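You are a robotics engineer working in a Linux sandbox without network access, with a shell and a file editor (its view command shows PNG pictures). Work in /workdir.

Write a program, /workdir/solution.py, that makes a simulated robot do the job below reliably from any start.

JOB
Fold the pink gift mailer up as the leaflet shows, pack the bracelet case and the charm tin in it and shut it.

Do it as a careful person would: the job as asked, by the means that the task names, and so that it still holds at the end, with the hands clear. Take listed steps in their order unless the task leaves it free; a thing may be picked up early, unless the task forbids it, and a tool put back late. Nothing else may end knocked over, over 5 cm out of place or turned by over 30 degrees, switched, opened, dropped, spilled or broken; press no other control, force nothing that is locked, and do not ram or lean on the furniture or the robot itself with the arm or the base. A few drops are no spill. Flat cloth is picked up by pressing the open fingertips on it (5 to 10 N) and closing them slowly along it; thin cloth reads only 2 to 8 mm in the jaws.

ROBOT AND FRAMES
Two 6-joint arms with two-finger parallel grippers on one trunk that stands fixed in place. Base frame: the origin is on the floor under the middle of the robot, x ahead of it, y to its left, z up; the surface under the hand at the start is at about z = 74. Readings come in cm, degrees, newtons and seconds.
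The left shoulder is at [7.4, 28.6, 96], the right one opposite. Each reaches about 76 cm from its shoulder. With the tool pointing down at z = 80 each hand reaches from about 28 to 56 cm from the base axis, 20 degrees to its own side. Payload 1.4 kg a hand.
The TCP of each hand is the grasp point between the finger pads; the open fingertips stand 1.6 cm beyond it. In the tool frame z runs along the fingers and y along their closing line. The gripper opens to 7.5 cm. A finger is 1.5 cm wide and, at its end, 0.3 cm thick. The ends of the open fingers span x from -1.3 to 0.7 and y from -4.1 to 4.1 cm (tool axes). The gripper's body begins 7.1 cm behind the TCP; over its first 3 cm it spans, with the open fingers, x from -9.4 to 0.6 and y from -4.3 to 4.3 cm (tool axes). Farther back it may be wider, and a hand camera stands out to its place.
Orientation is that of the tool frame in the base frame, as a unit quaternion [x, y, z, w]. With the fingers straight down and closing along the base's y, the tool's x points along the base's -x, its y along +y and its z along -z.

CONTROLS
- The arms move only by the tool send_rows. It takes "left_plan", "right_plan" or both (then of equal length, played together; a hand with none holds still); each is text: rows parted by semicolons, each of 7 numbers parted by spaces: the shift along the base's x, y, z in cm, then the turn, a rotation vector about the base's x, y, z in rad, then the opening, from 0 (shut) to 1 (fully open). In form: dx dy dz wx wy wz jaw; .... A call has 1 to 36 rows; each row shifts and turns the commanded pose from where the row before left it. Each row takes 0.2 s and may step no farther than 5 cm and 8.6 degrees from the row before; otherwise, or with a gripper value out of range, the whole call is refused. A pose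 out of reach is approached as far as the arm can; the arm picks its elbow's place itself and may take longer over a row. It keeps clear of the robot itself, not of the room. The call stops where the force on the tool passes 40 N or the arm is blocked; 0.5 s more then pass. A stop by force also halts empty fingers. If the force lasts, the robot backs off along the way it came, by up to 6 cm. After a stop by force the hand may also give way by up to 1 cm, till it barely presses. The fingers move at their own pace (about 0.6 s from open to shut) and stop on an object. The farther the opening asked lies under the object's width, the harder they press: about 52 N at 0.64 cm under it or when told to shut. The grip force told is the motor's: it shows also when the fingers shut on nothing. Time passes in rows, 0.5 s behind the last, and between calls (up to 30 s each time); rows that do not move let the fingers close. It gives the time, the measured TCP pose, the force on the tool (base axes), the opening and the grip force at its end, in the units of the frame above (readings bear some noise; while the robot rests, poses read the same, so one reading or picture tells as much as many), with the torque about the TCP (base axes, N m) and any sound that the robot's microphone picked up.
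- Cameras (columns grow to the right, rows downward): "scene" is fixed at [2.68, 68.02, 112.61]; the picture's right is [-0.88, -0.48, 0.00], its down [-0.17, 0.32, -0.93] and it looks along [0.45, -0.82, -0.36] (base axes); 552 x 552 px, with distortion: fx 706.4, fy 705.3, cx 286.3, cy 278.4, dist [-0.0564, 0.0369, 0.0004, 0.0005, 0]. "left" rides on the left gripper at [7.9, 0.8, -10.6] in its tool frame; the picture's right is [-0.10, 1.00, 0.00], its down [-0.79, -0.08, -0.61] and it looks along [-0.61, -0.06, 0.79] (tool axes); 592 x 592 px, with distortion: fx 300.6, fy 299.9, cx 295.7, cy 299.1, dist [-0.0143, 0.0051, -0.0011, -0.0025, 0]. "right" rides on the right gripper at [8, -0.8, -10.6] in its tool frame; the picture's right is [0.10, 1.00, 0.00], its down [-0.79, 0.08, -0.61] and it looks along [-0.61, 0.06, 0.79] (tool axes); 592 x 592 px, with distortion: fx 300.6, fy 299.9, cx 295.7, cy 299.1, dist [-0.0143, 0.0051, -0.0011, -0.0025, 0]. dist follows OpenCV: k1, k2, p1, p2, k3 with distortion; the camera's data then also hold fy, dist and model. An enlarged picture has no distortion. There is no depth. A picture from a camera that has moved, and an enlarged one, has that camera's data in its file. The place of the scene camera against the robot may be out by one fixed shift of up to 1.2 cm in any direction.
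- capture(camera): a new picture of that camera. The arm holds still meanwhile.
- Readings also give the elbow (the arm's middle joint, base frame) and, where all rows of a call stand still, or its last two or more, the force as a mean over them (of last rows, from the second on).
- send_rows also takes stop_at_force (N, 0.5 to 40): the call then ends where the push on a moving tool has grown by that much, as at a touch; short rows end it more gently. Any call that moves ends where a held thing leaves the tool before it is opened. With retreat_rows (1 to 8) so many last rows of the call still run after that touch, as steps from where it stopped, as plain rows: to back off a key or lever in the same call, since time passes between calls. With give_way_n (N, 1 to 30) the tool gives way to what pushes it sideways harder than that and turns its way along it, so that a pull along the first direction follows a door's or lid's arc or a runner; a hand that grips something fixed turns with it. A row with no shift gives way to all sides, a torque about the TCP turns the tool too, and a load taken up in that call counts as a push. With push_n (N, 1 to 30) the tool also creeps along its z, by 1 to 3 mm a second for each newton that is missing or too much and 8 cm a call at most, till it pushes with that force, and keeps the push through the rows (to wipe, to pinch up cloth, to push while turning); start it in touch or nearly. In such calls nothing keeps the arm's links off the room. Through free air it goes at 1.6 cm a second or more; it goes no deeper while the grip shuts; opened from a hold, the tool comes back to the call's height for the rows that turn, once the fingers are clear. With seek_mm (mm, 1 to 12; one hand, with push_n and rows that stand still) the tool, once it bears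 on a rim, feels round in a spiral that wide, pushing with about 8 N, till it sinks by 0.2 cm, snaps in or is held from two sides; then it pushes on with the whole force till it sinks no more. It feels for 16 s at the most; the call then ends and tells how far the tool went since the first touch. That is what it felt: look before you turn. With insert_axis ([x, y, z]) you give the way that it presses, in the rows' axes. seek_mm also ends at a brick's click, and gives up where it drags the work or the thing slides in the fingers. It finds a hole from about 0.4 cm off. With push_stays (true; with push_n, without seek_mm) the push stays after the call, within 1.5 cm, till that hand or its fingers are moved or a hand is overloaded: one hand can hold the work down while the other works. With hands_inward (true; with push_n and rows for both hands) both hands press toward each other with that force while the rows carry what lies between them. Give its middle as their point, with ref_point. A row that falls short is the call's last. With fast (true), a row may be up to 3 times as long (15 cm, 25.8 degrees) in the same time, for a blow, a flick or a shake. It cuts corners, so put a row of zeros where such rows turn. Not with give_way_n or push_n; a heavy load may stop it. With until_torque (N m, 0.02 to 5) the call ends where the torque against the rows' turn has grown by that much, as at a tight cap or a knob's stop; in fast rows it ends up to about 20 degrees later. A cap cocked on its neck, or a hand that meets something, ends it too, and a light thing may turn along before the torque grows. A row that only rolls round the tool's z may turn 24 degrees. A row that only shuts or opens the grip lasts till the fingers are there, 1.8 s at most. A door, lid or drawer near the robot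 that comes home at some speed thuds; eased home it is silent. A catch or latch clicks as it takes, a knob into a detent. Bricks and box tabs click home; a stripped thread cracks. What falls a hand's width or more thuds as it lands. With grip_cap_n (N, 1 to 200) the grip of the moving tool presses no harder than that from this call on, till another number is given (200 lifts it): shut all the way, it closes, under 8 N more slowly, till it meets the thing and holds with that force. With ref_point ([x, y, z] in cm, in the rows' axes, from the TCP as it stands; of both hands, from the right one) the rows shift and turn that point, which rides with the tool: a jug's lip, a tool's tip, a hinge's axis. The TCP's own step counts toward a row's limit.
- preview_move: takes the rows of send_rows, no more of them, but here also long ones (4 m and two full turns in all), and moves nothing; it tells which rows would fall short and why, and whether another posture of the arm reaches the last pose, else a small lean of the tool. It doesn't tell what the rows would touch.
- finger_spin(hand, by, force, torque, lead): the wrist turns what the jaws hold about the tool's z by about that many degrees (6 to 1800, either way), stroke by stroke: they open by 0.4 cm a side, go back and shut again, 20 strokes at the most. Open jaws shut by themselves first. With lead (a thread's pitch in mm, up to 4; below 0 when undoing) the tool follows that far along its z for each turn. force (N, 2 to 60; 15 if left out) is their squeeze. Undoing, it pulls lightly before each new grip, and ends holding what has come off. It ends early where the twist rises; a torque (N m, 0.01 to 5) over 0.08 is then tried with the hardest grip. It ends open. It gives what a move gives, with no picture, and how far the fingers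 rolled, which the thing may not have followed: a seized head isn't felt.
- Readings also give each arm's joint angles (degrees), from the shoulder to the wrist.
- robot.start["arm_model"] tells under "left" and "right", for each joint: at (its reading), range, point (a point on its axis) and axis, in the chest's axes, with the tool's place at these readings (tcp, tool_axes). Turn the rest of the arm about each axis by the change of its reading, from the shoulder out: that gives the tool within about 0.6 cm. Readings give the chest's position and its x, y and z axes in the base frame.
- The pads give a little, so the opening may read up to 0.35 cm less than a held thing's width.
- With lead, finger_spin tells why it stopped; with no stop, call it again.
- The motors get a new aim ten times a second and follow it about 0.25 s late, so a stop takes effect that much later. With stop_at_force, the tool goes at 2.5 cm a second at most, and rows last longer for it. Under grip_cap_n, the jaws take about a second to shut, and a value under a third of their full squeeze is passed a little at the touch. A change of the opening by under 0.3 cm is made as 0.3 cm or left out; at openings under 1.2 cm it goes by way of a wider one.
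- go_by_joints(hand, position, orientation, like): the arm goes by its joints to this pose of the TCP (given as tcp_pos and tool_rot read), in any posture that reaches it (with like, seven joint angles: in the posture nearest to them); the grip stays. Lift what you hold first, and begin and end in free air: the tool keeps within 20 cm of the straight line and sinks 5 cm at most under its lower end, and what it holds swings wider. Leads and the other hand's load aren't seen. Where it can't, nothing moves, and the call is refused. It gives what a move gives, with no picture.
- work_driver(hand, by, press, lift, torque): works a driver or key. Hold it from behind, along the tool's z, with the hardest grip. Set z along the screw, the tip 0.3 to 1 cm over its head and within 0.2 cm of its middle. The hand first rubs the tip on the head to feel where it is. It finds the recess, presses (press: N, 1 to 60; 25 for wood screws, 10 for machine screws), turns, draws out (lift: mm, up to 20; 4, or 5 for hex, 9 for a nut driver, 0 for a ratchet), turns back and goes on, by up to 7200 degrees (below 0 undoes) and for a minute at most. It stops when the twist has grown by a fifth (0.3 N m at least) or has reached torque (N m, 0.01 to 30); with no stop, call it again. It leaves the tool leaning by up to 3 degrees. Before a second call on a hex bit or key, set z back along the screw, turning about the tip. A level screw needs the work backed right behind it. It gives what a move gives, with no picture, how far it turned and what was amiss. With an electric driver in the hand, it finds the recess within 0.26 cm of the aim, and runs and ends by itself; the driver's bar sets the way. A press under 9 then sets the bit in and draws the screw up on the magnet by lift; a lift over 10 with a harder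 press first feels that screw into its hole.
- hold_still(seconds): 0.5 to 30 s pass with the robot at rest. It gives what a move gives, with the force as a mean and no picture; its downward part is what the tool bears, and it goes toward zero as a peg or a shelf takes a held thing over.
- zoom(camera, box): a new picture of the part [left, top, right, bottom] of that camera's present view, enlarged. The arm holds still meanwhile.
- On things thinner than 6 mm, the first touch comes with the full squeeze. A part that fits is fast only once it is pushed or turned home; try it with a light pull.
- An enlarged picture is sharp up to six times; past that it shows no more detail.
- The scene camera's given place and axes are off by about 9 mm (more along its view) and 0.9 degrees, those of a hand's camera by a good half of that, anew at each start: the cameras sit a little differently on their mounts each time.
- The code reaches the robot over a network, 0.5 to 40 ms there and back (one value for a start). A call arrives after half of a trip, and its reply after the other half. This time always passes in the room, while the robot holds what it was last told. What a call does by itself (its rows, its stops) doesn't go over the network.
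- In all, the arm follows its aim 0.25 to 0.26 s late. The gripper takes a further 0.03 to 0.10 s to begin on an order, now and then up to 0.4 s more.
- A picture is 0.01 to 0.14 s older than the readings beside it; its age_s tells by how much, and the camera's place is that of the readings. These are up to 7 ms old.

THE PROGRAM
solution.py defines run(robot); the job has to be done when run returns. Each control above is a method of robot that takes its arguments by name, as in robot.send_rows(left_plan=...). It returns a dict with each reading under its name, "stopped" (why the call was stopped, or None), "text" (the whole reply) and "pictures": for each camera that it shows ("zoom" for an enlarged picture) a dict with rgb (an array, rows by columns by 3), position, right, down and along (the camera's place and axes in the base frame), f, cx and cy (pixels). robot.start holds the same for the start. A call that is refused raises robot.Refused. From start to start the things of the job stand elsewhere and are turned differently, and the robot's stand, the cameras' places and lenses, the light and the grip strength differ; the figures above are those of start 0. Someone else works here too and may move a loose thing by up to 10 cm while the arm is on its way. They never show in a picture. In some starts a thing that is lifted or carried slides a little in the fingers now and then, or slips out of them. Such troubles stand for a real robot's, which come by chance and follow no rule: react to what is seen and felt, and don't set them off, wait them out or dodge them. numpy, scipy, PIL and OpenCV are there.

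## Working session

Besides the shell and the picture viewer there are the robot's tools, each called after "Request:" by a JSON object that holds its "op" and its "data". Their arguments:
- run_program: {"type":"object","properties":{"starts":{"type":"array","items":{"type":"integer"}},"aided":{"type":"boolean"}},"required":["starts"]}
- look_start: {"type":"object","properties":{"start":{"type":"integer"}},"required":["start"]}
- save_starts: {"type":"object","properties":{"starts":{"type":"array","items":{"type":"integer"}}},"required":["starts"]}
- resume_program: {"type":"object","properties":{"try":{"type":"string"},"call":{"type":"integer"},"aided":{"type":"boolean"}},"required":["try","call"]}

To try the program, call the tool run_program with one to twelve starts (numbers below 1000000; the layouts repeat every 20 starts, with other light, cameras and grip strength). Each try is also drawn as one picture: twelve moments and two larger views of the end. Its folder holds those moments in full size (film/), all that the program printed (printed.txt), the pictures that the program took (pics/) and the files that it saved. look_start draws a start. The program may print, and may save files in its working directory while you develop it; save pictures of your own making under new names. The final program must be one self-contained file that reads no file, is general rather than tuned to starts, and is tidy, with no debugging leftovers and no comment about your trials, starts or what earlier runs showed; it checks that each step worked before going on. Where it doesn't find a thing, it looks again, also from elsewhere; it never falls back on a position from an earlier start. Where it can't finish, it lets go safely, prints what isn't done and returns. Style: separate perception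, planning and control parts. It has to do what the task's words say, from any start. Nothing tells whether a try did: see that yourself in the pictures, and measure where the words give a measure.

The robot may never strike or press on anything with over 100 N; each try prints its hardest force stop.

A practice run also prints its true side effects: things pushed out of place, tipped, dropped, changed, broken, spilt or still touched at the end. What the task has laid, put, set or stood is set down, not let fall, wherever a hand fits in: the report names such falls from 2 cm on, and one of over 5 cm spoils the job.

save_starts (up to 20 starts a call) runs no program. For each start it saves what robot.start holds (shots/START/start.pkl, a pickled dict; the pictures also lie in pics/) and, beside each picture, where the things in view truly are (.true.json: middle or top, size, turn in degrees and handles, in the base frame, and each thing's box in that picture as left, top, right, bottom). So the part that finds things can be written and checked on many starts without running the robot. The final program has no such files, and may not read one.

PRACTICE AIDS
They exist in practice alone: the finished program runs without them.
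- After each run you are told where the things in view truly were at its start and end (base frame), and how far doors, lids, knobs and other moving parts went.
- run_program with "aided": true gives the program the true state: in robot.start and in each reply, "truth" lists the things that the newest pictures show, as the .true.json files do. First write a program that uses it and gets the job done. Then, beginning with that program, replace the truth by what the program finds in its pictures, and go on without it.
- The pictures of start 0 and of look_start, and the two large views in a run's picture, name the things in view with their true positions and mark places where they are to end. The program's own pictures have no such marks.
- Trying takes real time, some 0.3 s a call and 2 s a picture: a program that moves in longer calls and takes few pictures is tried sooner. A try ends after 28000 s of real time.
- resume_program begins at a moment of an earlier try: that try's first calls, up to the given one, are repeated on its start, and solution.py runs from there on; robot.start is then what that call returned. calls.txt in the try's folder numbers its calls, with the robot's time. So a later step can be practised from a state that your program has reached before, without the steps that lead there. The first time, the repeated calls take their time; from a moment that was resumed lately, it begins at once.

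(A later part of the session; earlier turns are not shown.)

```bash
cd /workdir; ls; wc -l src/*.py; ls runs | tail -20; cat solution.py | head -30
```

```text
dev
pics
runs
shots
solution.py
src
start0
    24 src/a_head.py
   203 src/b_geometry.py
   613 src/c_perception.py
   295 src/d_control.py
   616 src/e_planning.py
   247 src/f_packing.py
   259 src/g_job.py
  2257 total
091_start207
091_start210
091_start211
091_start212
091_start213
091_start214
092_start211
093_start211
094_start211
095_start210
096_start210
097_start210
098_start215
098_start216
098_start217
098_start218
098_start219
098_start220
098_start223
098_start224
import sys,re; sys.path.insert(0,'/workdir/dev')
from harness import *
def run(robot):
    drive(begin(robot,override=False),tries=5,troubles=4)
```

```bash
cd /workdir; cat src/a_head.py src/b_geometry.py
```

```text
"""Fold a roll-end gift mailer with two arms, pack two things in it and shut it.

Parts: geometry (mailer and arm models), perception (one estimate of the arms'
errors and the mailer's state, fed by pictures), control (moves in true
coordinates) and planning (the folding steps).  Units: cm and degrees.
"""
import re
from collections import Counter
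from contextlib import contextmanager, suppress
from functools import cached_property

import cv2
import numpy as np
from scipy.ndimage import grey_dilation, grey_opening, map_coordinates
from scipy.spatial.transform import Rotation

HANDS = ("left", "right")
TABLE = 74.0
EX, EY, EZ = np.eye(3)


class Trouble(Exception):
    """A step cannot be carried out or did not work."""


# =============================================================================
# Geometry
# =============================================================================

def vec(*values):
    return np.array(values, float)


def unit(v):
    return v / (np.linalg.norm(v, axis=-1, keepdims=True) + 1e-12)


def turn(axis, degrees):
    """Rotation matrix about a unit axis."""
    return cv2.Rodrigues(np.asarray(axis, float) * np.radians(degrees))[0]


def turn_vector(rotation):
    """Rotation vector of a matrix, in radians."""
    return Rotation.from_matrix(rotation).as_rotvec()


def sin(degrees):
    return np.sin(np.radians(degrees))


def cos(degrees):
    return np.cos(np.radians(degrees))


def wrap(degrees, period=360.0):
    return (degrees + period / 2) % period - period / 2


def frame(rotation=None, position=(0, 0, 0)):
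    out = np.eye(4)
    if rotation is not None:
        out[:3, :3] = rotation
    out[:3, 3] = position
    return out


def small_frame(shift, degrees, about=np.zeros(3)):
    """A shift and a turn (rotation vector in degrees) about a point."""
    rotation = turn(degrees, 1.0)
    return frame(rotation, about + shift - rotation @ about)


def invert(pose):
    return frame(pose[:3, :3].T, -pose[:3, :3].T @ pose[:3, 3])


def carry(pose, points):
    return np.asarray(points, float) @ pose[:3, :3].T + pose[:3, 3]


def square_up(matrix):
    u, _, vt = np.linalg.svd(matrix)
    return u @ vt


# ---- The mailer --------------------------------------------------------------
# Mailer axes: origin in the middle of the floor panel's thickness, x toward the
# far side wall, y toward the front wall, z up.  Outlines are those of the flat blank.

CARD = 0.3
SIDE_X, END_Y, WALL, EAR_Y = 8.65, 7.65, 5.72, 7.33
ROLL_Y, INNER_Y, INNER_END = 13.35, 14.02, 19.49
LID_Y, FLAP_Y, FLAP_END, WING_X = -13.37, -27.67, -32.45, 8.2


def both_halves(half):
    return half + [(-x, y) for x, y in reversed(half)]


class Panel:
    def __init__(self, parent, pivot, axis, outline, holes=()):
        self.parent = parent
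        self.pivot = vec(*pivot, 0)
        self.axis = np.asarray(axis, float)
        points = np.array(outline, np.float32)
        self.outline = points if cv2.contourArea(points, True) > 0 else points[::-1].copy()
        self.holes = [np.array(h, np.float32) for h in holes]


def make_panels():
    slot = [(3.05, 6.73), (3.05, 7.16), (6.65, 7.16), (6.65, 6.73)]
    panels = {
        "floor": Panel(None, (0, 0), EX, both_halves([(SIDE_X, -END_Y), (SIDE_X, END_Y)]),
                       [slot, [(-x, y) for x, y in reversed(slot)]]),
        "front": Panel("floor", (0, END_Y), EX, both_halves([(8.75, END_Y), (8.75, ROLL_Y)])),
        "roll": Panel("front", (0, ROLL_Y), EX, both_halves([(8.45, ROLL_Y), (8.45, INNER_Y)])),
        "inner": Panel("roll", (0, INNER_Y), EX, both_halves(
            [(8.45, INNER_Y), (8.2, INNER_END), (6.55, INNER_END), (6.45, 19.79),
             (3.15, 19.79), (3.05, INNER_END)])),
        "back": Panel("floor", (0, -END_Y), -EX, both_halves([(SIDE_X, LID_Y), (SIDE_X, -END_Y)])),
        "lid": Panel("back", (0, LID_Y), -EX, both_halves([(WING_X, FLAP_Y), (WING_X, LID_Y)])),
        "flap": Panel("lid", (0, FLAP_Y), -EX, both_halves([(6.57, FLAP_END), (7.68, FLAP_Y)])),
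    }
    ear = [(8.97, EAR_Y), (14.2, EAR_Y), (14.2, 11.3), (13.1, 13.25), (8.97, 13.25)]
    wing = [(WING_X, -26.93), (13.1, -24.97), (13.1, -19.25), (12.2, -17.45), (11.2, -15.95),
            (10.2, -14.8), (9.2, -14.12), (WING_X, -13.9)]
    for name, s in (("far", 1), ("near", -1)):
        side = [(SIDE_X, -EAR_Y), (14.38, -EAR_Y), (14.38, EAR_Y), (SIDE_X, EAR_Y)]
        panels[name + " side"] = Panel("floor", (s * SIDE_X, 0), -s * EY, [(s * x, y) for x, y in side])
        for end, e in (("front", 1), ("back", -1)):
            panels[f"{name} {end} ear"] = Panel(name + " side", (0, e * EAR_Y), e * EX,
                                                [(s * x, e * y) for x, y in ear])
        panels[name + " wing"] = Panel("lid", (s * WING_X, 0), -s * EY, [(s * x, y) for x, y in wing])
    return panels


PANELS = make_panels()
HINGES = [name for name in PANELS if name != "floor"]
SIDES = {1: "far", -1: "near"}
EARS = [name for name in HINGES if name.endswith("ear")]
TRAY = {"front": 90, "roll": 86, "inner": 94, "far side": 89, "near side": 89, "far front ear": 90, "near front ear": 90}
COVER = {"back": 90, "lid": 90, "flap": 90, "far wing": 90, "near wing": 90}


def hinge_chain(name):
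    """The hinges between the floor and a panel."""
    return [] if name == "floor" else hinge_chain(PANELS[name].parent) + [name]


def panel_frames(floor, angles):
    """For each panel, the pose that takes flat-blank points to their folded place."""
    frames = {"floor": floor}
    for name in HINGES:
        panel = PANELS[name]
        frames[name] = frames[panel.parent] @ small_frame(0.0, panel.axis * angles[name], panel.pivot)
    return frames


# ---- The arms ----------------------------------------------------------------

JOINTS = [0, 1, 3, 4, 5, 6]
FINGERS_DOWN = np.diag([-1.0, 1.0, -1.0])
TIP = vec(0.15, 0, 1.6)
GRIPPER = np.array([(x, y, z) for x, z in ((-9.4, -7.1), (0.6, -7.1)) for y in (-4.3, 4.3)] + [(9, 0, -11.5)])
GIRTHS = vec(0.6, 0.6, 0.6, 0.6, 3.0, 0.4, 0.4, 5.0, 5.5, 5.0)      # about those points, the fingertips, forearm and wrist
LEAST_ELBOW = 26.0  # on a straighter arm the joints' friction reads as a great force
LEVER = 15.0        # the length, in cm, that counts as much as a turn of one radian


def pose_error(goal, pose):
    return np.r_[goal[:3, 3] - pose[:3, 3], LEVER * turn_vector(goal[:3, :3] @ pose[:3, :3].T)]


class Arm:
    """Kinematics of one arm as its motors read it."""

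    def __init__(self, model, chest):
        self.rest = np.array(model["at"], float)[JOINTS]
        self.limits = np.array(model["range"], float)[JOINTS]
        self.limits[2, 0] = max(self.limits[2, 0], LEAST_ELBOW)
        self.points = np.array(model["point"], float)[JOINTS] + chest
        self.axes = unit(np.array(model["axis"], float)[JOINTS])
        self.tool = frame(square_up(np.array(model["tool_axes"]).T), np.array(model["tcp"]) + chest)

    def chain(self, joints):
        """The tool's pose, and a point on and the direction of each joint's axis."""
        pose, points, axes = np.eye(4), [], []
        for point, axis, change in zip(self.points, self.axes, joints - self.rest):
            points.append(carry(pose, point))
            axes.append(pose[:3, :3] @ axis)
            pose = pose @ small_frame(0.0, axis * change, point)
        return pose @ self.tool, np.array(points), np.array(axes)

    def allowed(self, joints):
        return np.clip(joints, self.limits[:, 0] + 1.5, self.limits[:, 1] - 1.5)

    def solve(self, goal, seed, offsets=0.0):
        """The joint angles that bring the tool to a pose, or as near to it as their ranges allow."""
        joints = self.allowed(seed)
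        for _ in range(40):
            pose, points, axes = self.chain(joints + offsets)
            miss = pose_error(goal, pose)
            if np.linalg.norm(miss) < 0.01:
                break
            jacobian = np.vstack([np.cross(axes, pose[:3, 3] - points).T, LEVER * axes.T])
            for _ in range(3):
                step = np.degrees(jacobian.T @ np.linalg.solve(jacobian @ jacobian.T + 0.5 * np.eye(6), miss))
                stuck = (self.allowed(joints + step) == joints) & jacobian.any(0)
                if not stuck.any():
                    break
                jacobian[:, stuck] = 0
            joints, before = self.allowed(joints + step * min(1.0, 25 / (np.abs(step).max() + 1e-9))), joints
            if np.abs(joints - before).max() < 0.002:
                break
        return joints

    def gravity(self, joints):
        """Rough torque of the links' weight on each joint, N m."""
        pose, points, axes = self.chain(joints)
        centres = [(points[1] + points[2]) / 2, (points[2] + points[3]) / 2, points[4],
                   0.7 * points[5] + 0.3 * pose[:3, 3]]
        torque = np.zeros(6)
        for centre, mass, last in zip(centres, (1.5, 1.0, 0.7, 0.9), (2, 3, 4, 6)):
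            torque[:last] += (np.cross(centre - points[:last], -0.0981 * mass * EZ) * axes[:last]).sum(1)
        return torque
```

```bash
cd /workdir; cat src/c_perception.py
```

```text
# =============================================================================
# Perception
# =============================================================================

class Picture:
    """A hand camera's picture with its lens and the arm's readings."""

    def __init__(self, data, hand, joints, tool, opening):
        self.rgb = data["rgb"]
        self.hand, self.joints, self.tool, self.opening = hand, joints, tool, opening
        self.focal = vec(data["f"], data.get("fy", data["f"]))
        self.centre = vec(data["cx"], data["cy"])
        self.dist = np.array(data.get("dist", np.zeros(5)), float)
        self.pose = frame(square_up(np.array([data["right"], data["down"], data["along"]]).T),
                          data["position"])
        self.size = vec(self.rgb.shape[1], self.rgb.shape[0])

    def project(self, pose, points):
        local = carry(invert(pose), points)
        flat = local[..., :2] / np.maximum(local[..., 2:], 0.5)
        x, y = np.clip(flat[..., 0], -2, 2), np.clip(flat[..., 1], -2, 2)
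        k1, k2, p1, p2, k3 = self.dist
        r = x * x + y * y
        gain = 1 + r * (k1 + r * (k2 + r * k3))
        bent = np.stack([x * gain + 2 * p1 * x * y + p2 * (r + 2 * x * x),
                         y * gain + p1 * (r + 2 * y * y) + 2 * p2 * x * y], -1)
        return np.where(local[..., 2:] > 0.5, bent * self.focal + self.centre, -1e4)

    def on_plane(self, pose, pixels, height):
        """Where the rays through pixels meet a level plane."""
        lens = np.array([[self.focal[0], 0, self.centre[0]], [0, self.focal[1], self.centre[1]], [0, 0, 1]])
        flat = cv2.undistortPoints(np.array(pixels, float).reshape(-1, 1, 2), lens, self.dist)[:, 0]
        rays = np.c_[flat, np.ones(len(flat))] @ pose[:3, :3].T
        return pose[:3, 3] + rays * ((height - pose[2, 3]) / np.minimum(rays[:, 2:], -1e-3))

    def inside(self, pixels, border=0):
        return ((pixels >= border) & (pixels <= self.size - 1 - border)).all(-1)

    @cached_property
    def contrast(self):
        return Contrast(self)

    def gripper_mask(self):
        """True where the hand's own fingers and body may hide the view."""
        mask, mount = np.zeros(self.rgb.shape[:2], np.uint8), invert(self.tool) @ self.pose
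        for s in (1, -1):
            hull = self.project(mount, FINGER_HULL * (1, s, 1) + (0, s * self.opening / 2, 0))
            cv2.fillConvexPoly(mask, cv2.convexHull(hull.astype(np.int32)), 1)
        mask[int(0.7 * len(mask)):] = 1
        return cv2.dilate(mask, np.ones((15, 15))) > 0

    def top_view(self, pose, image, grid, fill=0.0):
        """An image of this picture's size, read off at a grid of places."""
        pixels = self.project(pose, grid).astype(np.float32)
        return cv2.remap(image.astype(np.float32), pixels[..., 0], pixels[..., 1], cv2.INTER_LINEAR,
                         borderValue=(fill,) * 4)


def sample(image, pixels):
    return map_coordinates(image, [pixels[..., 1], pixels[..., 0]], order=1, mode="nearest")


def level_grid(centre, half, cell, height):
    """Places on a level rectangle; rows go along x and columns along y."""
    steps = [middle + cell * np.arange(-count, count + 1) for middle, count in zip(centre, np.round(half * np.ones(2) / cell))]
    x, y = np.meshgrid(*steps, indexing="ij")
    return np.dstack([x, y, np.full(x.shape, height)])


def channels(rgb, blur=1.0):
    return cv2.split(cv2.GaussianBlur(rgb.astype(np.float32), (0, 0), blur))


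def card_or_wood(rgb):
    """1 where a picture shows pink, -1 where it shows wood colours, 0 elsewhere."""
    r, g, b = channels(rgb)
    pink = (r - g > 0.08 * r + 8) & (b - g > -0.03 * r)
    wood = (r - b > 0.15 * r + 8) & (g - b > 0.07 * r + 2)
    return pink.astype(np.float32) - wood


FINGER_HULL = np.array([(0.75, -0.1, 1.7), (-0.5, -0.1, 1.7), (0.75, 0.4, 1.7), (-0.5, 0.4, 1.7),
                        (0.8, 3.4, -7.1), (0.8, -0.1, -7.1), (-9.4, 3.4, -7.1), (-9.4, -0.1, -7.1)])
FINGER_MARK = vec(0.6, 0.1, 1.37)


def find_fingertip(picture, near):
    """The pixel of the dark fingertip that reaches up to about this pixel."""
    scale = picture.focal[0] / 300
    corner = np.maximum(near - scale * vec(36, 32), 0).astype(int)
    end = (near + scale * vec(36, 48)).astype(int)
    grey = picture.rgb[corner[1]:end[1], corner[0]:end[0]].max(2).astype(np.float32)
    grey = cv2.GaussianBlur(grey, (0, 0), 0.4 * scale)
    dark, light = np.percentile(grey[-int(10 * scale):], 15), np.percentile(grey[:int(14 * scale)], 30)
    count, labels, stats, _ = cv2.connectedComponentsWithStats((grey < (dark + light) / 2).astype(np.uint8))
    rooted = [i for i in range(1, count) if stats[i, 1] + stats[i, 3] == len(grey) and stats[i, 1] > 0]
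    if not rooted or light - dark < 35:
        return None
    rows, columns = np.nonzero(labels == max(rooted, key=lambda i: stats[i, 4]))
    top = rows < rows.min() + 5 * scale
    if np.ptp(columns[top]) > 14 * scale:
        return None
    return corner + vec(columns[top].mean(), rows[top].mean())


# ---- How the mailer looks ------------------------------------------------------

NAMES = list(PANELS)
MAP_CELL, MAP_CORNER = 0.05, vec(-19, -37)


def draw_panel_map():
    """The flat blank as a raster of panel numbers, -1 beside it."""
    raster = np.zeros((1240, 760), np.uint8)
    for number, panel in enumerate(PANELS.values()):
        rings = [np.round((ring - MAP_CORNER) / MAP_CELL).astype(np.int32) for ring in [panel.outline] + panel.holes]
        cv2.fillPoly(raster, rings, number + 1)
    return raster.astype(int) - 1


PANEL_MAP = draw_panel_map()


def panel_at(points):
    cells = np.clip(np.round((points[..., :2] - MAP_CORNER) / MAP_CELL), 0, vec(*PANEL_MAP.shape[::-1]) - 1).astype(int)
    return PANEL_MAP[cells[..., 1], cells[..., 0]]


def surface_points(frames, spacing):
    """Points all over the panels."""
    spots = level_grid((0, -6), 30, spacing, 0.0).reshape(-1, 3)
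    number = panel_at(spots)
    return np.vstack([carry(frames[name], spots[number == k]) for k, name in enumerate(NAMES)])


def edge_samples(spacing=0.4):
    """Points along each panel's outline: panel, neighbouring panel, place and outward normal."""
    found = []
    for number, panel in enumerate(PANELS.values()):
        for ring in [panel.outline] + panel.holes:
            for a, b in zip(ring, np.roll(ring, -1, 0)):
                along = unit(vec(*(b - a), 0))
                for s in np.arange(0.3, np.linalg.norm(b - a) - 0.25, spacing):
                    found.append((number, vec(*a, 0) + along * s, np.cross(along, EZ)))
    numbers, points, normals = map(np.array, zip(*found))
    return numbers, panel_at(points + 0.08 * normals), points, normals


EDGE_PANEL, EDGE_NEIGHBOUR, EDGE_POINT, EDGE_NORMAL = edge_samples()
RIDES_ON = {hinge: np.array([hinge in hinge_chain(name) for name in NAMES]) for hinge in HINGES}


def first_hit(frames, eye, points):
    """How far beyond each point the ray from the eye first meets card (below zero: before it)."""
    rays, nearest = unit(points - eye), np.full(len(points), np.inf)
    for number, name in enumerate(NAMES):
        start, local = carry(invert(frames[name]), eye), rays @ frames[name][:3, :3]
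        for face in (CARD / 2, -CARD / 2):
            way = (face - start[2]) / np.where(np.abs(local[:, 2]) < 1e-6, 1e-6, local[:, 2])
            met = (way > 0) & (panel_at(start + way[:, None] * local) == number)
            nearest[met] = np.minimum(nearest, way)[met]
    return nearest - np.linalg.norm(points - eye, axis=1)


class Outline:
    """The edges of the mailer that a camera sees: against the table (open) or against more card."""

    def __init__(self, picture, camera, frames, wanted=None):
        chosen = np.ones(len(EDGE_PANEL), bool) if wanted is None else wanted[EDGE_PANEL]
        poses = np.array([frames[name] for name in NAMES])
        panel, neighbour = EDGE_PANEL[chosen], EDGE_NEIGHBOUR[chosen]
        rotation, eye = poses[panel, :3, :3], camera[:3, 3]
        points = np.einsum("nij,nj->ni", rotation, EDGE_POINT[chosen]) + poses[panel, :3, 3]
        out, face = np.einsum("nij,nj->ni", rotation, EDGE_NORMAL[chosen]), rotation[:, :, 2]
        across = unit(np.cross(np.cross(face, out), points - eye))
        across *= np.sign((across * out).sum(1))[:, None]
        points = points + CARD / 2 * face * np.sign((across * face).sum(1))[:, None]
        behind = first_hit(frames, eye, points + 0.25 * across)
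        folded = (face * poses[neighbour, :3, 2]).sum(1) < 0.8
        pixels = picture.project(camera, points)
        keep = (((neighbour < 0) | folded) & (behind > np.where(neighbour < 0, -0.1, 0.8))
                & (first_hit(frames, eye, points - 0.05 * across) > -0.7)
                & (points[:, 2] > TABLE - 0.1) & picture.inside(pixels, 4))
        along = unit(picture.project(camera, points + 0.05 * np.cross(face, out)) - pixels)
        normals = along[:, ::-1] * (1, -1)
        normals *= np.sign(((picture.project(camera, points + 0.05 * across) - pixels) * normals).sum(1))[:, None]
        self.panel, self.points, self.open = panel[keep], points[keep], np.isinf(behind[keep])
        self.pixels, self.normals = pixels[keep], normals[keep]


class Contrast:
    """Measures how strongly a picture changes across edges."""

    def __init__(self, picture):
        r, g, b = channels(picture.rgb, 0.7)
        self.pink, self.shade = r + b - 2 * g, 100 * np.log(r + 2 * g + b + 60)
        self.pink_in_any_light = 600 * np.clip(self.pink / (r + g + b + 30), 0, 0.18)
        self.colour = card_or_wood(picture.rgb)
        foreign = cv2.morphologyEx((self.colour == 0).astype(np.uint8), cv2.MORPH_OPEN, np.ones((6, 6)))
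        self.hidden = (picture.gripper_mask() | (cv2.dilate(foreign, np.ones((7, 7))) > 0)).astype(np.float32)

    def across(self, outline, reach):
        """For each edge point: offsets along its normal, and the contrast at each."""
        steps = np.arange(-reach - 0.5, reach + 0.6, 0.5)
        places = outline.pixels[:, None] + steps[None, :, None] * outline.normals[:, None]
        pink, shade = sample(self.pink_in_any_light if reach > 4 else self.pink, places), sample(self.shade, places)
        contrast = np.where(outline.open[:, None], pink[:, :-2] - pink[:, 2:], 2.5 * np.abs(shade[:, :-2] - shade[:, 2:]))
        return steps[1:-1], contrast * (sample(self.hidden, places[:, 1:-1]) < 0.5)

    def nearest(self, outline, reach):
        """For each edge point: the offset of the strongest edge within reach, and whether there is one."""
        steps, contrast = self.across(outline, reach)
        best = np.clip(contrast.argmax(1), 1, len(steps) - 2)
        a, b, c = (contrast[np.arange(len(best)), best + k] for k in (-1, 0, 1))
        offset = steps[best] + 0.5 * np.clip(0.5 * (a - c) / (a - 2 * b + c - 1e-6), -1, 1)
        return offset, (b > 12) & (b >= np.maximum(a, c)) & (np.minimum(a, c) > 0)


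def search_mailer(views, angles, centre, reach, yaws, cell=0.5):
    """The place and yaw at which the mailer best covers the pink in (picture, camera) views."""
    spots = level_grid((0, -6), 30, 1.5, 0.0).reshape(-1, 3)
    card = surface_points(panel_frames(np.eye(4), angles), 1.5)
    distance = np.linalg.norm(spots[:, None, :2] - card[None, :, :2], axis=2).min(1)
    points = np.vstack([card, spots[(distance > 1.4) & (distance < 4)]])
    signs = np.where(np.arange(len(points)) < len(card), 1, -1)
    levels, size, margin = np.round(points[:, 2] / 1.5) * 1.5, 2 * round(reach / cell) + 1, 42
    colours = [card_or_wood(picture.rgb) * ~picture.gripper_mask() for picture, _ in views]
    maps = {level: sum(picture.top_view(camera, colour, level_grid(centre, reach + margin, cell, TABLE + level))
                       for (picture, camera), colour in zip(views, colours)) for level in set(levels)}
    best = (-np.inf,)
    for yaw in yaws:
        cells = np.round((points @ turn(EZ, yaw).T + margin) / cell).astype(int)
        score = sum(sign * maps[level][i:i + size, k:k + size] for sign, level, (i, k, _) in zip(signs, levels, cells))
        i, k = np.unravel_index(score.argmax(), score.shape)
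        best = max(best, (score[i, k], centre[0] + cell * (i - size // 2), centre[1] + cell * (k - size // 2), yaw))
    return best[1:]


# ---- The table and the loose things ----------------------------------------------

class Room:
    """How far the table is free: from its near edge to the stands behind."""

    CELL = 0.25
    STAND_HEIGHT = 26.5
    STAND_SLANT = (0, 18, STAND_HEIGHT), (0, 4.3, 3)

    def __init__(self, views, card, things):
        """Takes views of the table, points on the blank, and the place and radius of each loose thing."""
        self.grid = level_grid((48, 0), (44, 68), self.CELL, TABLE)
        self.x, self.y = self.grid[:, 0, 0], self.grid[0, :, 1]
        self.middle = card[:, 0].mean()
        covered = np.zeros(self.grid.shape[:2], np.uint8)
        for (x, y), radius in [(point[:2], 1.2) for point in card] + [(place, radius + 2.5) for place, radius in things]:
            cv2.circle(covered, (int((y - self.y[0]) / self.CELL), int((x - self.x[0]) / self.CELL)), int(radius / self.CELL), 1, -1)
        self.free = covered > 0
        shown = [picture.top_view(camera, ~picture.gripper_mask(), self.grid) > 0.99 for picture, camera in views]
        self.seen = np.any(shown, 0)
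        self.see_table(views)
        self.edge = self.find_edge(views, shown)

    def see_table(self, views):
        """Notes where views show bare table; a stand begins where none shows for a long way on, and to the sides of that."""
        for picture, camera in views:
            r, _, b = channels(picture.rgb)
            wood, warmth = (card_or_wood(picture.rgb) < 0) & ~picture.gripper_mask(), np.log((r + 10) / (b + 10))
            if wood.any():
                wood &= (warmth > 0.6 * np.median(warmth[wood])) & (r > 0.6 * np.median(r[wood]))
                bare = picture.top_view(camera, wood, self.grid) > 0.5
                self.free |= cv2.morphologyEx(bare.astype(np.uint8), cv2.MORPH_OPEN, np.ones((5, 5))) > 0
        free_on, seen_on = (cv2.blur(cells.astype(np.float32), (1, int(15 / self.CELL)), anchor=(0, 0), borderType=cv2.BORDER_CONSTANT)
                            for cells in (self.free, self.seen))
        begins = self.seen & (free_on < 0.01) & (seen_on > 0.3) & (self.x > self.middle)[:, None]
        begins &= grey_dilation(grey_opening(begins, (1, int(8 / self.CELL))), int(5 / self.CELL))
        runs = np.cumsum(np.c_[np.ones(len(self.x), int), self.free]).reshape(len(self.x), -1)[:, 1:]
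        taken = np.isin(runs, runs[begins]) & ~self.free
        fronts = np.where(taken.any(0), self.x[taken.argmax(0)], self.x[-1])
        self.stands = grey_opening(fronts, int(9 / self.CELL))

    def find_edge(self, views, shown):
        """The farthest long straight line between the robot and the blank's middle."""
        lines, count = 0, np.sum(shown, 0) * (np.abs(self.y) < 44)
< truncated lines 284-331 >
...7
    RIM = np.array([(x, s * 2.7, 0, 0, s, 0) for x in np.arange(-3.5, 3.6, 0.5) for s in (1, -1)]
                   + [(s * 4.2, y, 0, s, 0, 0) for y in np.arange(-2, 2.1, 0.5) for s in (1, -1)])

    def sightings(self, picture, camera):
        r, g, b = channels(picture.rgb, 0.8)
        red, hidden = (r - g) / (r + 10) * (b - g > -0.06 * r), picture.gripper_mask().astype(np.float32)
        marks = cv2.morphologyEx(np.log(g + 20), cv2.MORPH_TOPHAT, np.ones((17, 17))) * (cv2.blur(red, (13, 13)) > 0.13)
        for pixels in [c for level in (0.2, 0.35, 0.55) for gap in (3, 7) for c in clusters(marks > level, gap, 25)]:
            writing = picture.on_plane(camera, pixels, TABLE + self.height)[:, :2].astype(np.float32)
            place, size, yaw = cv2.minAreaRect(writing)
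            if abs(max(size) - self.WRITING) > 1.0 or min(size) > 1.7:
                continue
            yaw = wrap(yaw + 90 * (size[1] > size[0]), 180)
            top = frame(turn(EZ, yaw), (*place, TABLE + self.height))
            inner, outer = (picture.project(camera, carry(top, self.RIM[:, :3] + out * self.RIM[:, 3:])) for out in (-0.6, 0.7))
            stands_out = (sample(red, outer) < 0.1) | (np.abs(np.log((sample(b, outer) + 10) / (sample(b, inner) + 10))) > 0.12)
            shown = picture.inside(outer) & (sample(hidden, outer) < 0.5)
            good = (sample(red, inner) > 0.2) * (0.4 + 0.6 * stands_out)
            if sample(b - g, pixels).mean() < np.median(sample(b - g, inner)):
                yield np.where(shown, good, 0.6).mean() - 0.05 * abs(max(size) - self.WRITING), vec(*place), yaw


class Tin(Thing):
    """A round tin that is known by its green lid."""

    LID = (0.9, 1.7)

    def shadow(self, place, eye):
        """The lid's outline as seen from an eye, on the plane through its middle."""
        middle, flat = TABLE + np.mean(self.LID), self.corners(place, 0)
        rings = [eye[:2] + (flat - eye[:2]) * (eye[2] - middle) / (eye[2] - TABLE - z) for z in self.LID]
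        return cv2.convexHull(np.vstack(rings).astype(np.float32))

    def sightings(self, picture, camera):
        r, g, _ = channels(picture.rgb, 0.8)
        ground = ((card_or_wood(picture.rgb) != 0) | picture.gripper_mask()).astype(np.float32)
        for level in (0.0, 0.06, 0.15, 0.3):
            green = cv2.morphologyEx((g - r > level * (g + 10)).astype(np.uint8), cv2.MORPH_CLOSE, np.ones((3, 3)))
            green = cv2.morphologyEx(green, cv2.MORPH_OPEN, np.ones((5, 5)))
            for contour in [c[:, 0] for c in cv2.findContours(green, cv2.RETR_EXTERNAL, cv2.CHAIN_APPROX_NONE)[0] if len(c) >= 50]:
                blob = picture.on_plane(camera, contour, TABLE + np.mean(self.LID))[:, :2].astype(np.float32)
                hull = cv2.convexHull(blob)
                place, size, _ = cv2.minAreaRect(hull)
                if not 1.4 * self.radius < max(size) < 3 * self.radius:
                    continue
                shadow = self.shadow(place, camera[:3, 3])
                shared = cv2.intersectConvexConvex(hull, shadow)[0] * cv2.contourArea(blob) / cv2.contourArea(hull)
                alone = sample(ground, 1.45 * contour - 0.45 * contour.mean(0)).mean()
                yield shared / (cv2.contourArea(hull) + cv2.contourArea(shadow) - shared) * min(alone / 0.7, 1), vec(*place), 0.0


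CASE = Case("bracelet case", "right", [(4.2, 2.7), (-4.2, 2.7), (-4.2, -2.7), (4.2, -2.7)], 1.8)
TIN = Tin("charm tin", "left", [(2.5 * cos(a), 2.5 * sin(a)) for a in range(0, 360, 15)], 1.7)
THINGS = (CASE, TIN)


# ---- The belief ----------------------------------------------------------------

WIDE_TO_FINE = (40, 40, 30, 20, 12, 8, 5, 4, 3, 3)      # how far edges are sought, pixels


class Estimate:
    """Gaussian belief over the arms' errors, the mailer's pose and its hinge angles."""

    ARM_SPREAD = np.r_[[0.5, 0.7, 1.0, 2.5, 2.5, 2.5],      # joint offsets
                       [0.0, 0.04, 0.06, 0.35, 0.35, 0.3],   # sag per N m
                       [0.9, 0.9, 0.5, 0.6, 0.6, 0.5],       # place of the shoulder
                       [0.45, 0.45, 0.45, 0.4, 0.4, 0.4]]    # place of the camera
    ARM_MEAN = np.r_[np.zeros(6), [0.0, 0.04, 0.03, 0.6, 0.8, 0.3], np.zeros(12)]
    ARM = {"left": slice(0, 24), "right": slice(24, 48)}
    POSE, ANGLES, JITTER = slice(48, 51), slice(51, 65), slice(65, 71)

    def __init__(self, arms):
        self.arms = arms
        self.mean = np.r_[self.ARM_MEAN, self.ARM_MEAN, [40, 0, 0], np.zeros(14 + 6)]
        spread = np.r_[self.ARM_SPREAD, self.ARM_SPREAD, [5, 5, 10], np.full(14, 0.1), np.ones(6)]
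        self.cov = np.diag(spread ** 2 + 1e-8)

    # ---- what the belief says

    @property
    def floor(self):
        x, y, yaw = self.mean[self.POSE]
        return frame(turn(EZ, yaw), (x, y, TABLE + CARD / 2))

    @property
    def angles(self):
        return dict(zip(HINGES, self.mean[self.ANGLES]))

    def frames(self):
        return panel_frames(self.floor, self.angles)

    def index(self, hinge):
        return self.ANGLES.start + HINGES.index(hinge)

    def spread(self, hinge):
        return np.sqrt(self.cov[self.index(hinge), self.index(hinge)])

    def sag(self, hand):
        """How far each link bends beyond its motor, degrees per N m."""
        return np.maximum(self.mean[self.ARM[hand]][6:12], 0)

    def arm_errors(self, hand, joints, errors=None):
        """The joints' offsets and the shoulder's displacement at these joint angles."""
        errors = self.mean[self.ARM[hand]] if errors is None else errors
        arm = self.arms[hand]
        return (errors[:6] + errors[6:12] * arm.gravity(joints),
                small_frame(errors[12:15], errors[15:18], arm.points[0]))

    def correction(self, hand, joints, errors=None):
        """Takes a pose that rides on the hand from where it is read to where it is."""
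        offsets, shoulder = self.arm_errors(hand, joints, errors)
        arm = self.arms[hand]
        return shoulder @ arm.chain(joints + offsets)[0] @ invert(arm.chain(joints)[0])

    def camera(self, picture, state=None):
        state = self.mean if state is None else state
        errors, jitter = state[self.ARM[picture.hand]], state[self.JITTER]
        return (self.correction(picture.hand, picture.joints, errors) @ picture.tool
                @ small_frame(jitter[:3], jitter[3:], vec(-4.3, 0, -12))
                @ self.mounted(picture, errors))

    @staticmethod
    def mounted(picture, errors):
        """The camera's pose in its tool's frame."""
        return invert(picture.tool) @ picture.pose @ small_frame(errors[18:21], errors[21:24])

    # ---- changing it

    def reset(self, index, value, spread):
        self.mean[index] = value
        self.cov[index, :] = self.cov[:, index] = 0
        self.cov[index, index] = spread ** 2

    def expect(self, hinge, angle, spread):
        self.reset(self.index(hinge), angle, spread)

    def loosen(self, shift, yaw):
        """The mailer may have slid by about this much."""
        self.cov[self.POSE, self.POSE] += np.diag(vec(shift, shift, yaw) ** 2)

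    def slacken(self, hinge, spread):
        self.cov[self.index(hinge), self.index(hinge)] += spread ** 2

    def place(self, pose, shift, yaw):
        """The mailer lies about here."""
        for index, value, spread in zip(np.r_[self.POSE], pose, (shift, shift, yaw)):
            self.reset(index, value, spread)

    def see_fingertips(self, picture):
        """Ties the camera's mount to the fingertips that it shows."""
        part = self.ARM[picture.hand]
        marks = np.array([FINGER_MARK * (1, s, 1) + (0, s * picture.opening / 2, 0) for s in (1, -1)])
        found = [find_fingertip(picture, p) for p in picture.project(self.mounted(picture, self.mean[part]), marks)]
        if any(f is None for f in found):
            return False

        def pixels(state):
            return picture.project(self.mounted(picture, state[part]), marks).ravel()

        state = self.mean.copy()
        for _ in range(4):
            slope = np.array([(pixels(state + 1e-3 * e) - pixels(state)) / 1e-3 for e in np.eye(len(state))]).T
            miss = np.ravel(found) - pixels(state) + slope @ (state - self.mean)
            variance = slope @ self.cov @ slope.T + np.eye(4) * (0.4 * picture.focal[0] / 300) ** 2
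            gain = self.cov @ slope.T @ np.linalg.inv(variance)
            state = self.mean + gain @ miss
        if miss @ np.linalg.solve(variance, miss) > 25:
            return False
        self.mean, self.cov = state, self.cov - gain @ slope @ self.cov
        return True

    def camera_slopes(self, picture):
        """How the camera shifts and turns (base axes, cm and rad) with each number of the state."""
        base = self.camera(picture)
        slopes = np.zeros((6, len(self.mean)))
        for i in np.r_[self.ARM[picture.hand], self.JITTER]:
            state = self.mean.copy()
            state[i] += 1e-3
            moved = self.camera(picture, state)
            slopes[:, i] = np.r_[moved[:3, 3] - base[:3, 3], turn_vector(moved[:3, :3] @ base[:3, :3].T)] / 1e-3
        return slopes

    def edge_slopes(self, picture, camera, camera_slopes, frames, outline):
        """How far each edge point moves along its picture normal with each number of the state."""
        points = outline.points
        pull = np.stack([((picture.project(camera, points + 1e-3 * e) - outline.pixels) * outline.normals).sum(1) / 1e-3
                         for e in np.eye(3)], 1)
        slopes = -np.c_[pull, np.cross(points - camera[:3, 3], pull)] @ camera_slopes
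        slopes[:, self.POSE] = np.c_[pull[:, :2], np.radians(np.cross(points - frames["floor"][:3, 3], pull)[:, 2])]
        for hinge in HINGES:
            pivot, axis = carry(frames[hinge], PANELS[hinge].pivot), frames[hinge][:3, :3] @ PANELS[hinge].axis
            slopes[:, self.index(hinge)] = RIDES_ON[hinge][outline.panel] * np.radians(np.cross(points - pivot, pull) @ axis)
        return slopes

    def fit_edges(self, picture, reaches, wanted=None):
        """Draws the belief onto the edges in a picture; returns how many fit, and how many should."""
        for i, spread in zip(np.r_[self.JITTER], [0.04] * 3 + [0.15] * 3):
            self.reset(i, 0.0, spread)
        prior, information = self.mean.copy(), np.linalg.inv(self.cov)
        camera_slopes = self.camera_slopes(picture)
        for reach in reaches:
            camera, frames = self.camera(picture), self.frames()
            outline = Outline(picture, camera, frames, wanted)
            offset, good = picture.contrast.nearest(outline, reach)
            good &= outline.open | (reach <= 4)
            slopes = self.edge_slopes(picture, camera, camera_slopes, frames, outline)
            start, scale = self.mean.copy(), np.where(outline.open, max(reach / 4, 0.7), 1.2)
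            for _ in range(4):
                miss = offset - slopes @ (self.mean - start)
                weight = 0.2 * good / (scale ** 2 + miss ** 2)
                self.cov = np.linalg.inv(information + slopes.T @ (slopes * weight[:, None]))
                self.mean = self.mean + self.cov @ (slopes.T @ (weight * miss) - information @ (self.mean - prior))
        clear = outline.open & (sample(picture.contrast.hidden, outline.pixels) < 0.5)
        return vec((clear & good & (np.abs(miss) < 1.5)).sum(), clear.sum())

    def views(self, pictures):
        state = self.mean.copy()
        state[self.JITTER] = 0
        return [(picture, self.camera(picture, state)) for picture in pictures]

    def fit_pose(self, pictures, wanted=None):
        """Finds the mailer by the wanted panels' edges, near where it was or else farther off."""
        mean, cov = self.mean.copy(), self.cov.copy()
        for afresh in (False, True) if cov[self.POSE, self.POSE].max() < 90 else (True,):
            if afresh:
                x, y, yaw = mean[self.POSE]
                self.place(search_mailer(self.views(pictures), self.angles, (x, y), 24, yaw + np.arange(-45, 46, 3)), 3, 4)
            fitting, visible = sum(self.fit_edges(picture, WIDE_TO_FINE, wanted) for picture in pictures)
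            if fitting > max((0.52 if afresh else 0.7) * visible, 30):
                return True
            self.mean, self.cov = mean.copy(), cov.copy()
        return False

    def sweep(self, views, hinge, low, high, wanted):
        """The angle of a hinge at which the wanted panels' edges show best."""
        def score(angle):
            frames, total = panel_frames(self.floor, {**self.angles, hinge: angle}), 0.0
            for picture, camera in views:
                outline = Outline(picture, camera, frames, wanted)
                clear = sample(picture.contrast.hidden, outline.pixels) < 0.5
                total += (clear * (np.minimum(picture.contrast.across(outline, 1)[1].max(1), 40) - 12)).sum()
            return total

        return max(np.arange(low, high + 1, 2.0), key=score)

    def track(self, pictures, changed):
        """Finds the mailer and its changed hinges, each within a range; says whether the pictures bear that out."""
        def riding(hinges):
            return np.any([np.zeros(len(NAMES), bool)] + [RIDES_ON[hinge] for hinge in hinges], 0)

        unknown = [hinge for hinge in HINGES if hinge in changed]
        before = self.mean.copy(), self.cov.copy()
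        found = self.fit_pose(pictures, ~riding(unknown))
        views = self.views(pictures)
        for k, hinge in enumerate(unknown):
            wanted = riding([hinge]) & ~riding(unknown[k + 1:])
            self.expect(hinge, self.sweep(views, hinge, *changed[hinge], wanted), 3)
        if found and unknown:
            for picture in pictures:
                self.fit_edges(picture, (4, 3, 3), riding(unknown))
        elif not found and not (unknown and self.fit_pose(pictures)):
            self.mean, self.cov = before
            return False
        return True

    def shows(self, pictures, angles):
        """Whether pictures show pink all over the mailer with some hinges at these angles, and none just around it."""
        before = self.mean.copy(), self.cov.copy()
        for hinge, angle in angles.items():
            self.expect(hinge, angle, 1)
        for picture in pictures:
            self.fit_edges(picture, WIDE_TO_FINE)
            pixels = picture.project(self.camera(picture), surface_points(self.frames(), 0.25))
            dots, shown = np.zeros(picture.rgb.shape[:2], np.uint8), ~picture.gripper_mask()
            dots[tuple(pixels[picture.inside(pixels)].round().astype(int).T[::-1])] = 1
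            inside, near, around = ((cv2.dilate(dots, np.ones((size, size))) > 0) & shown for size in (3, 15, 37))
            pink = picture.contrast.colour > 0
            if not inside.any() or pink[inside].mean() < 0.75 or pink[around & ~near].mean() > 0.04:
                self.mean, self.cov = before
                return False
        return True
```

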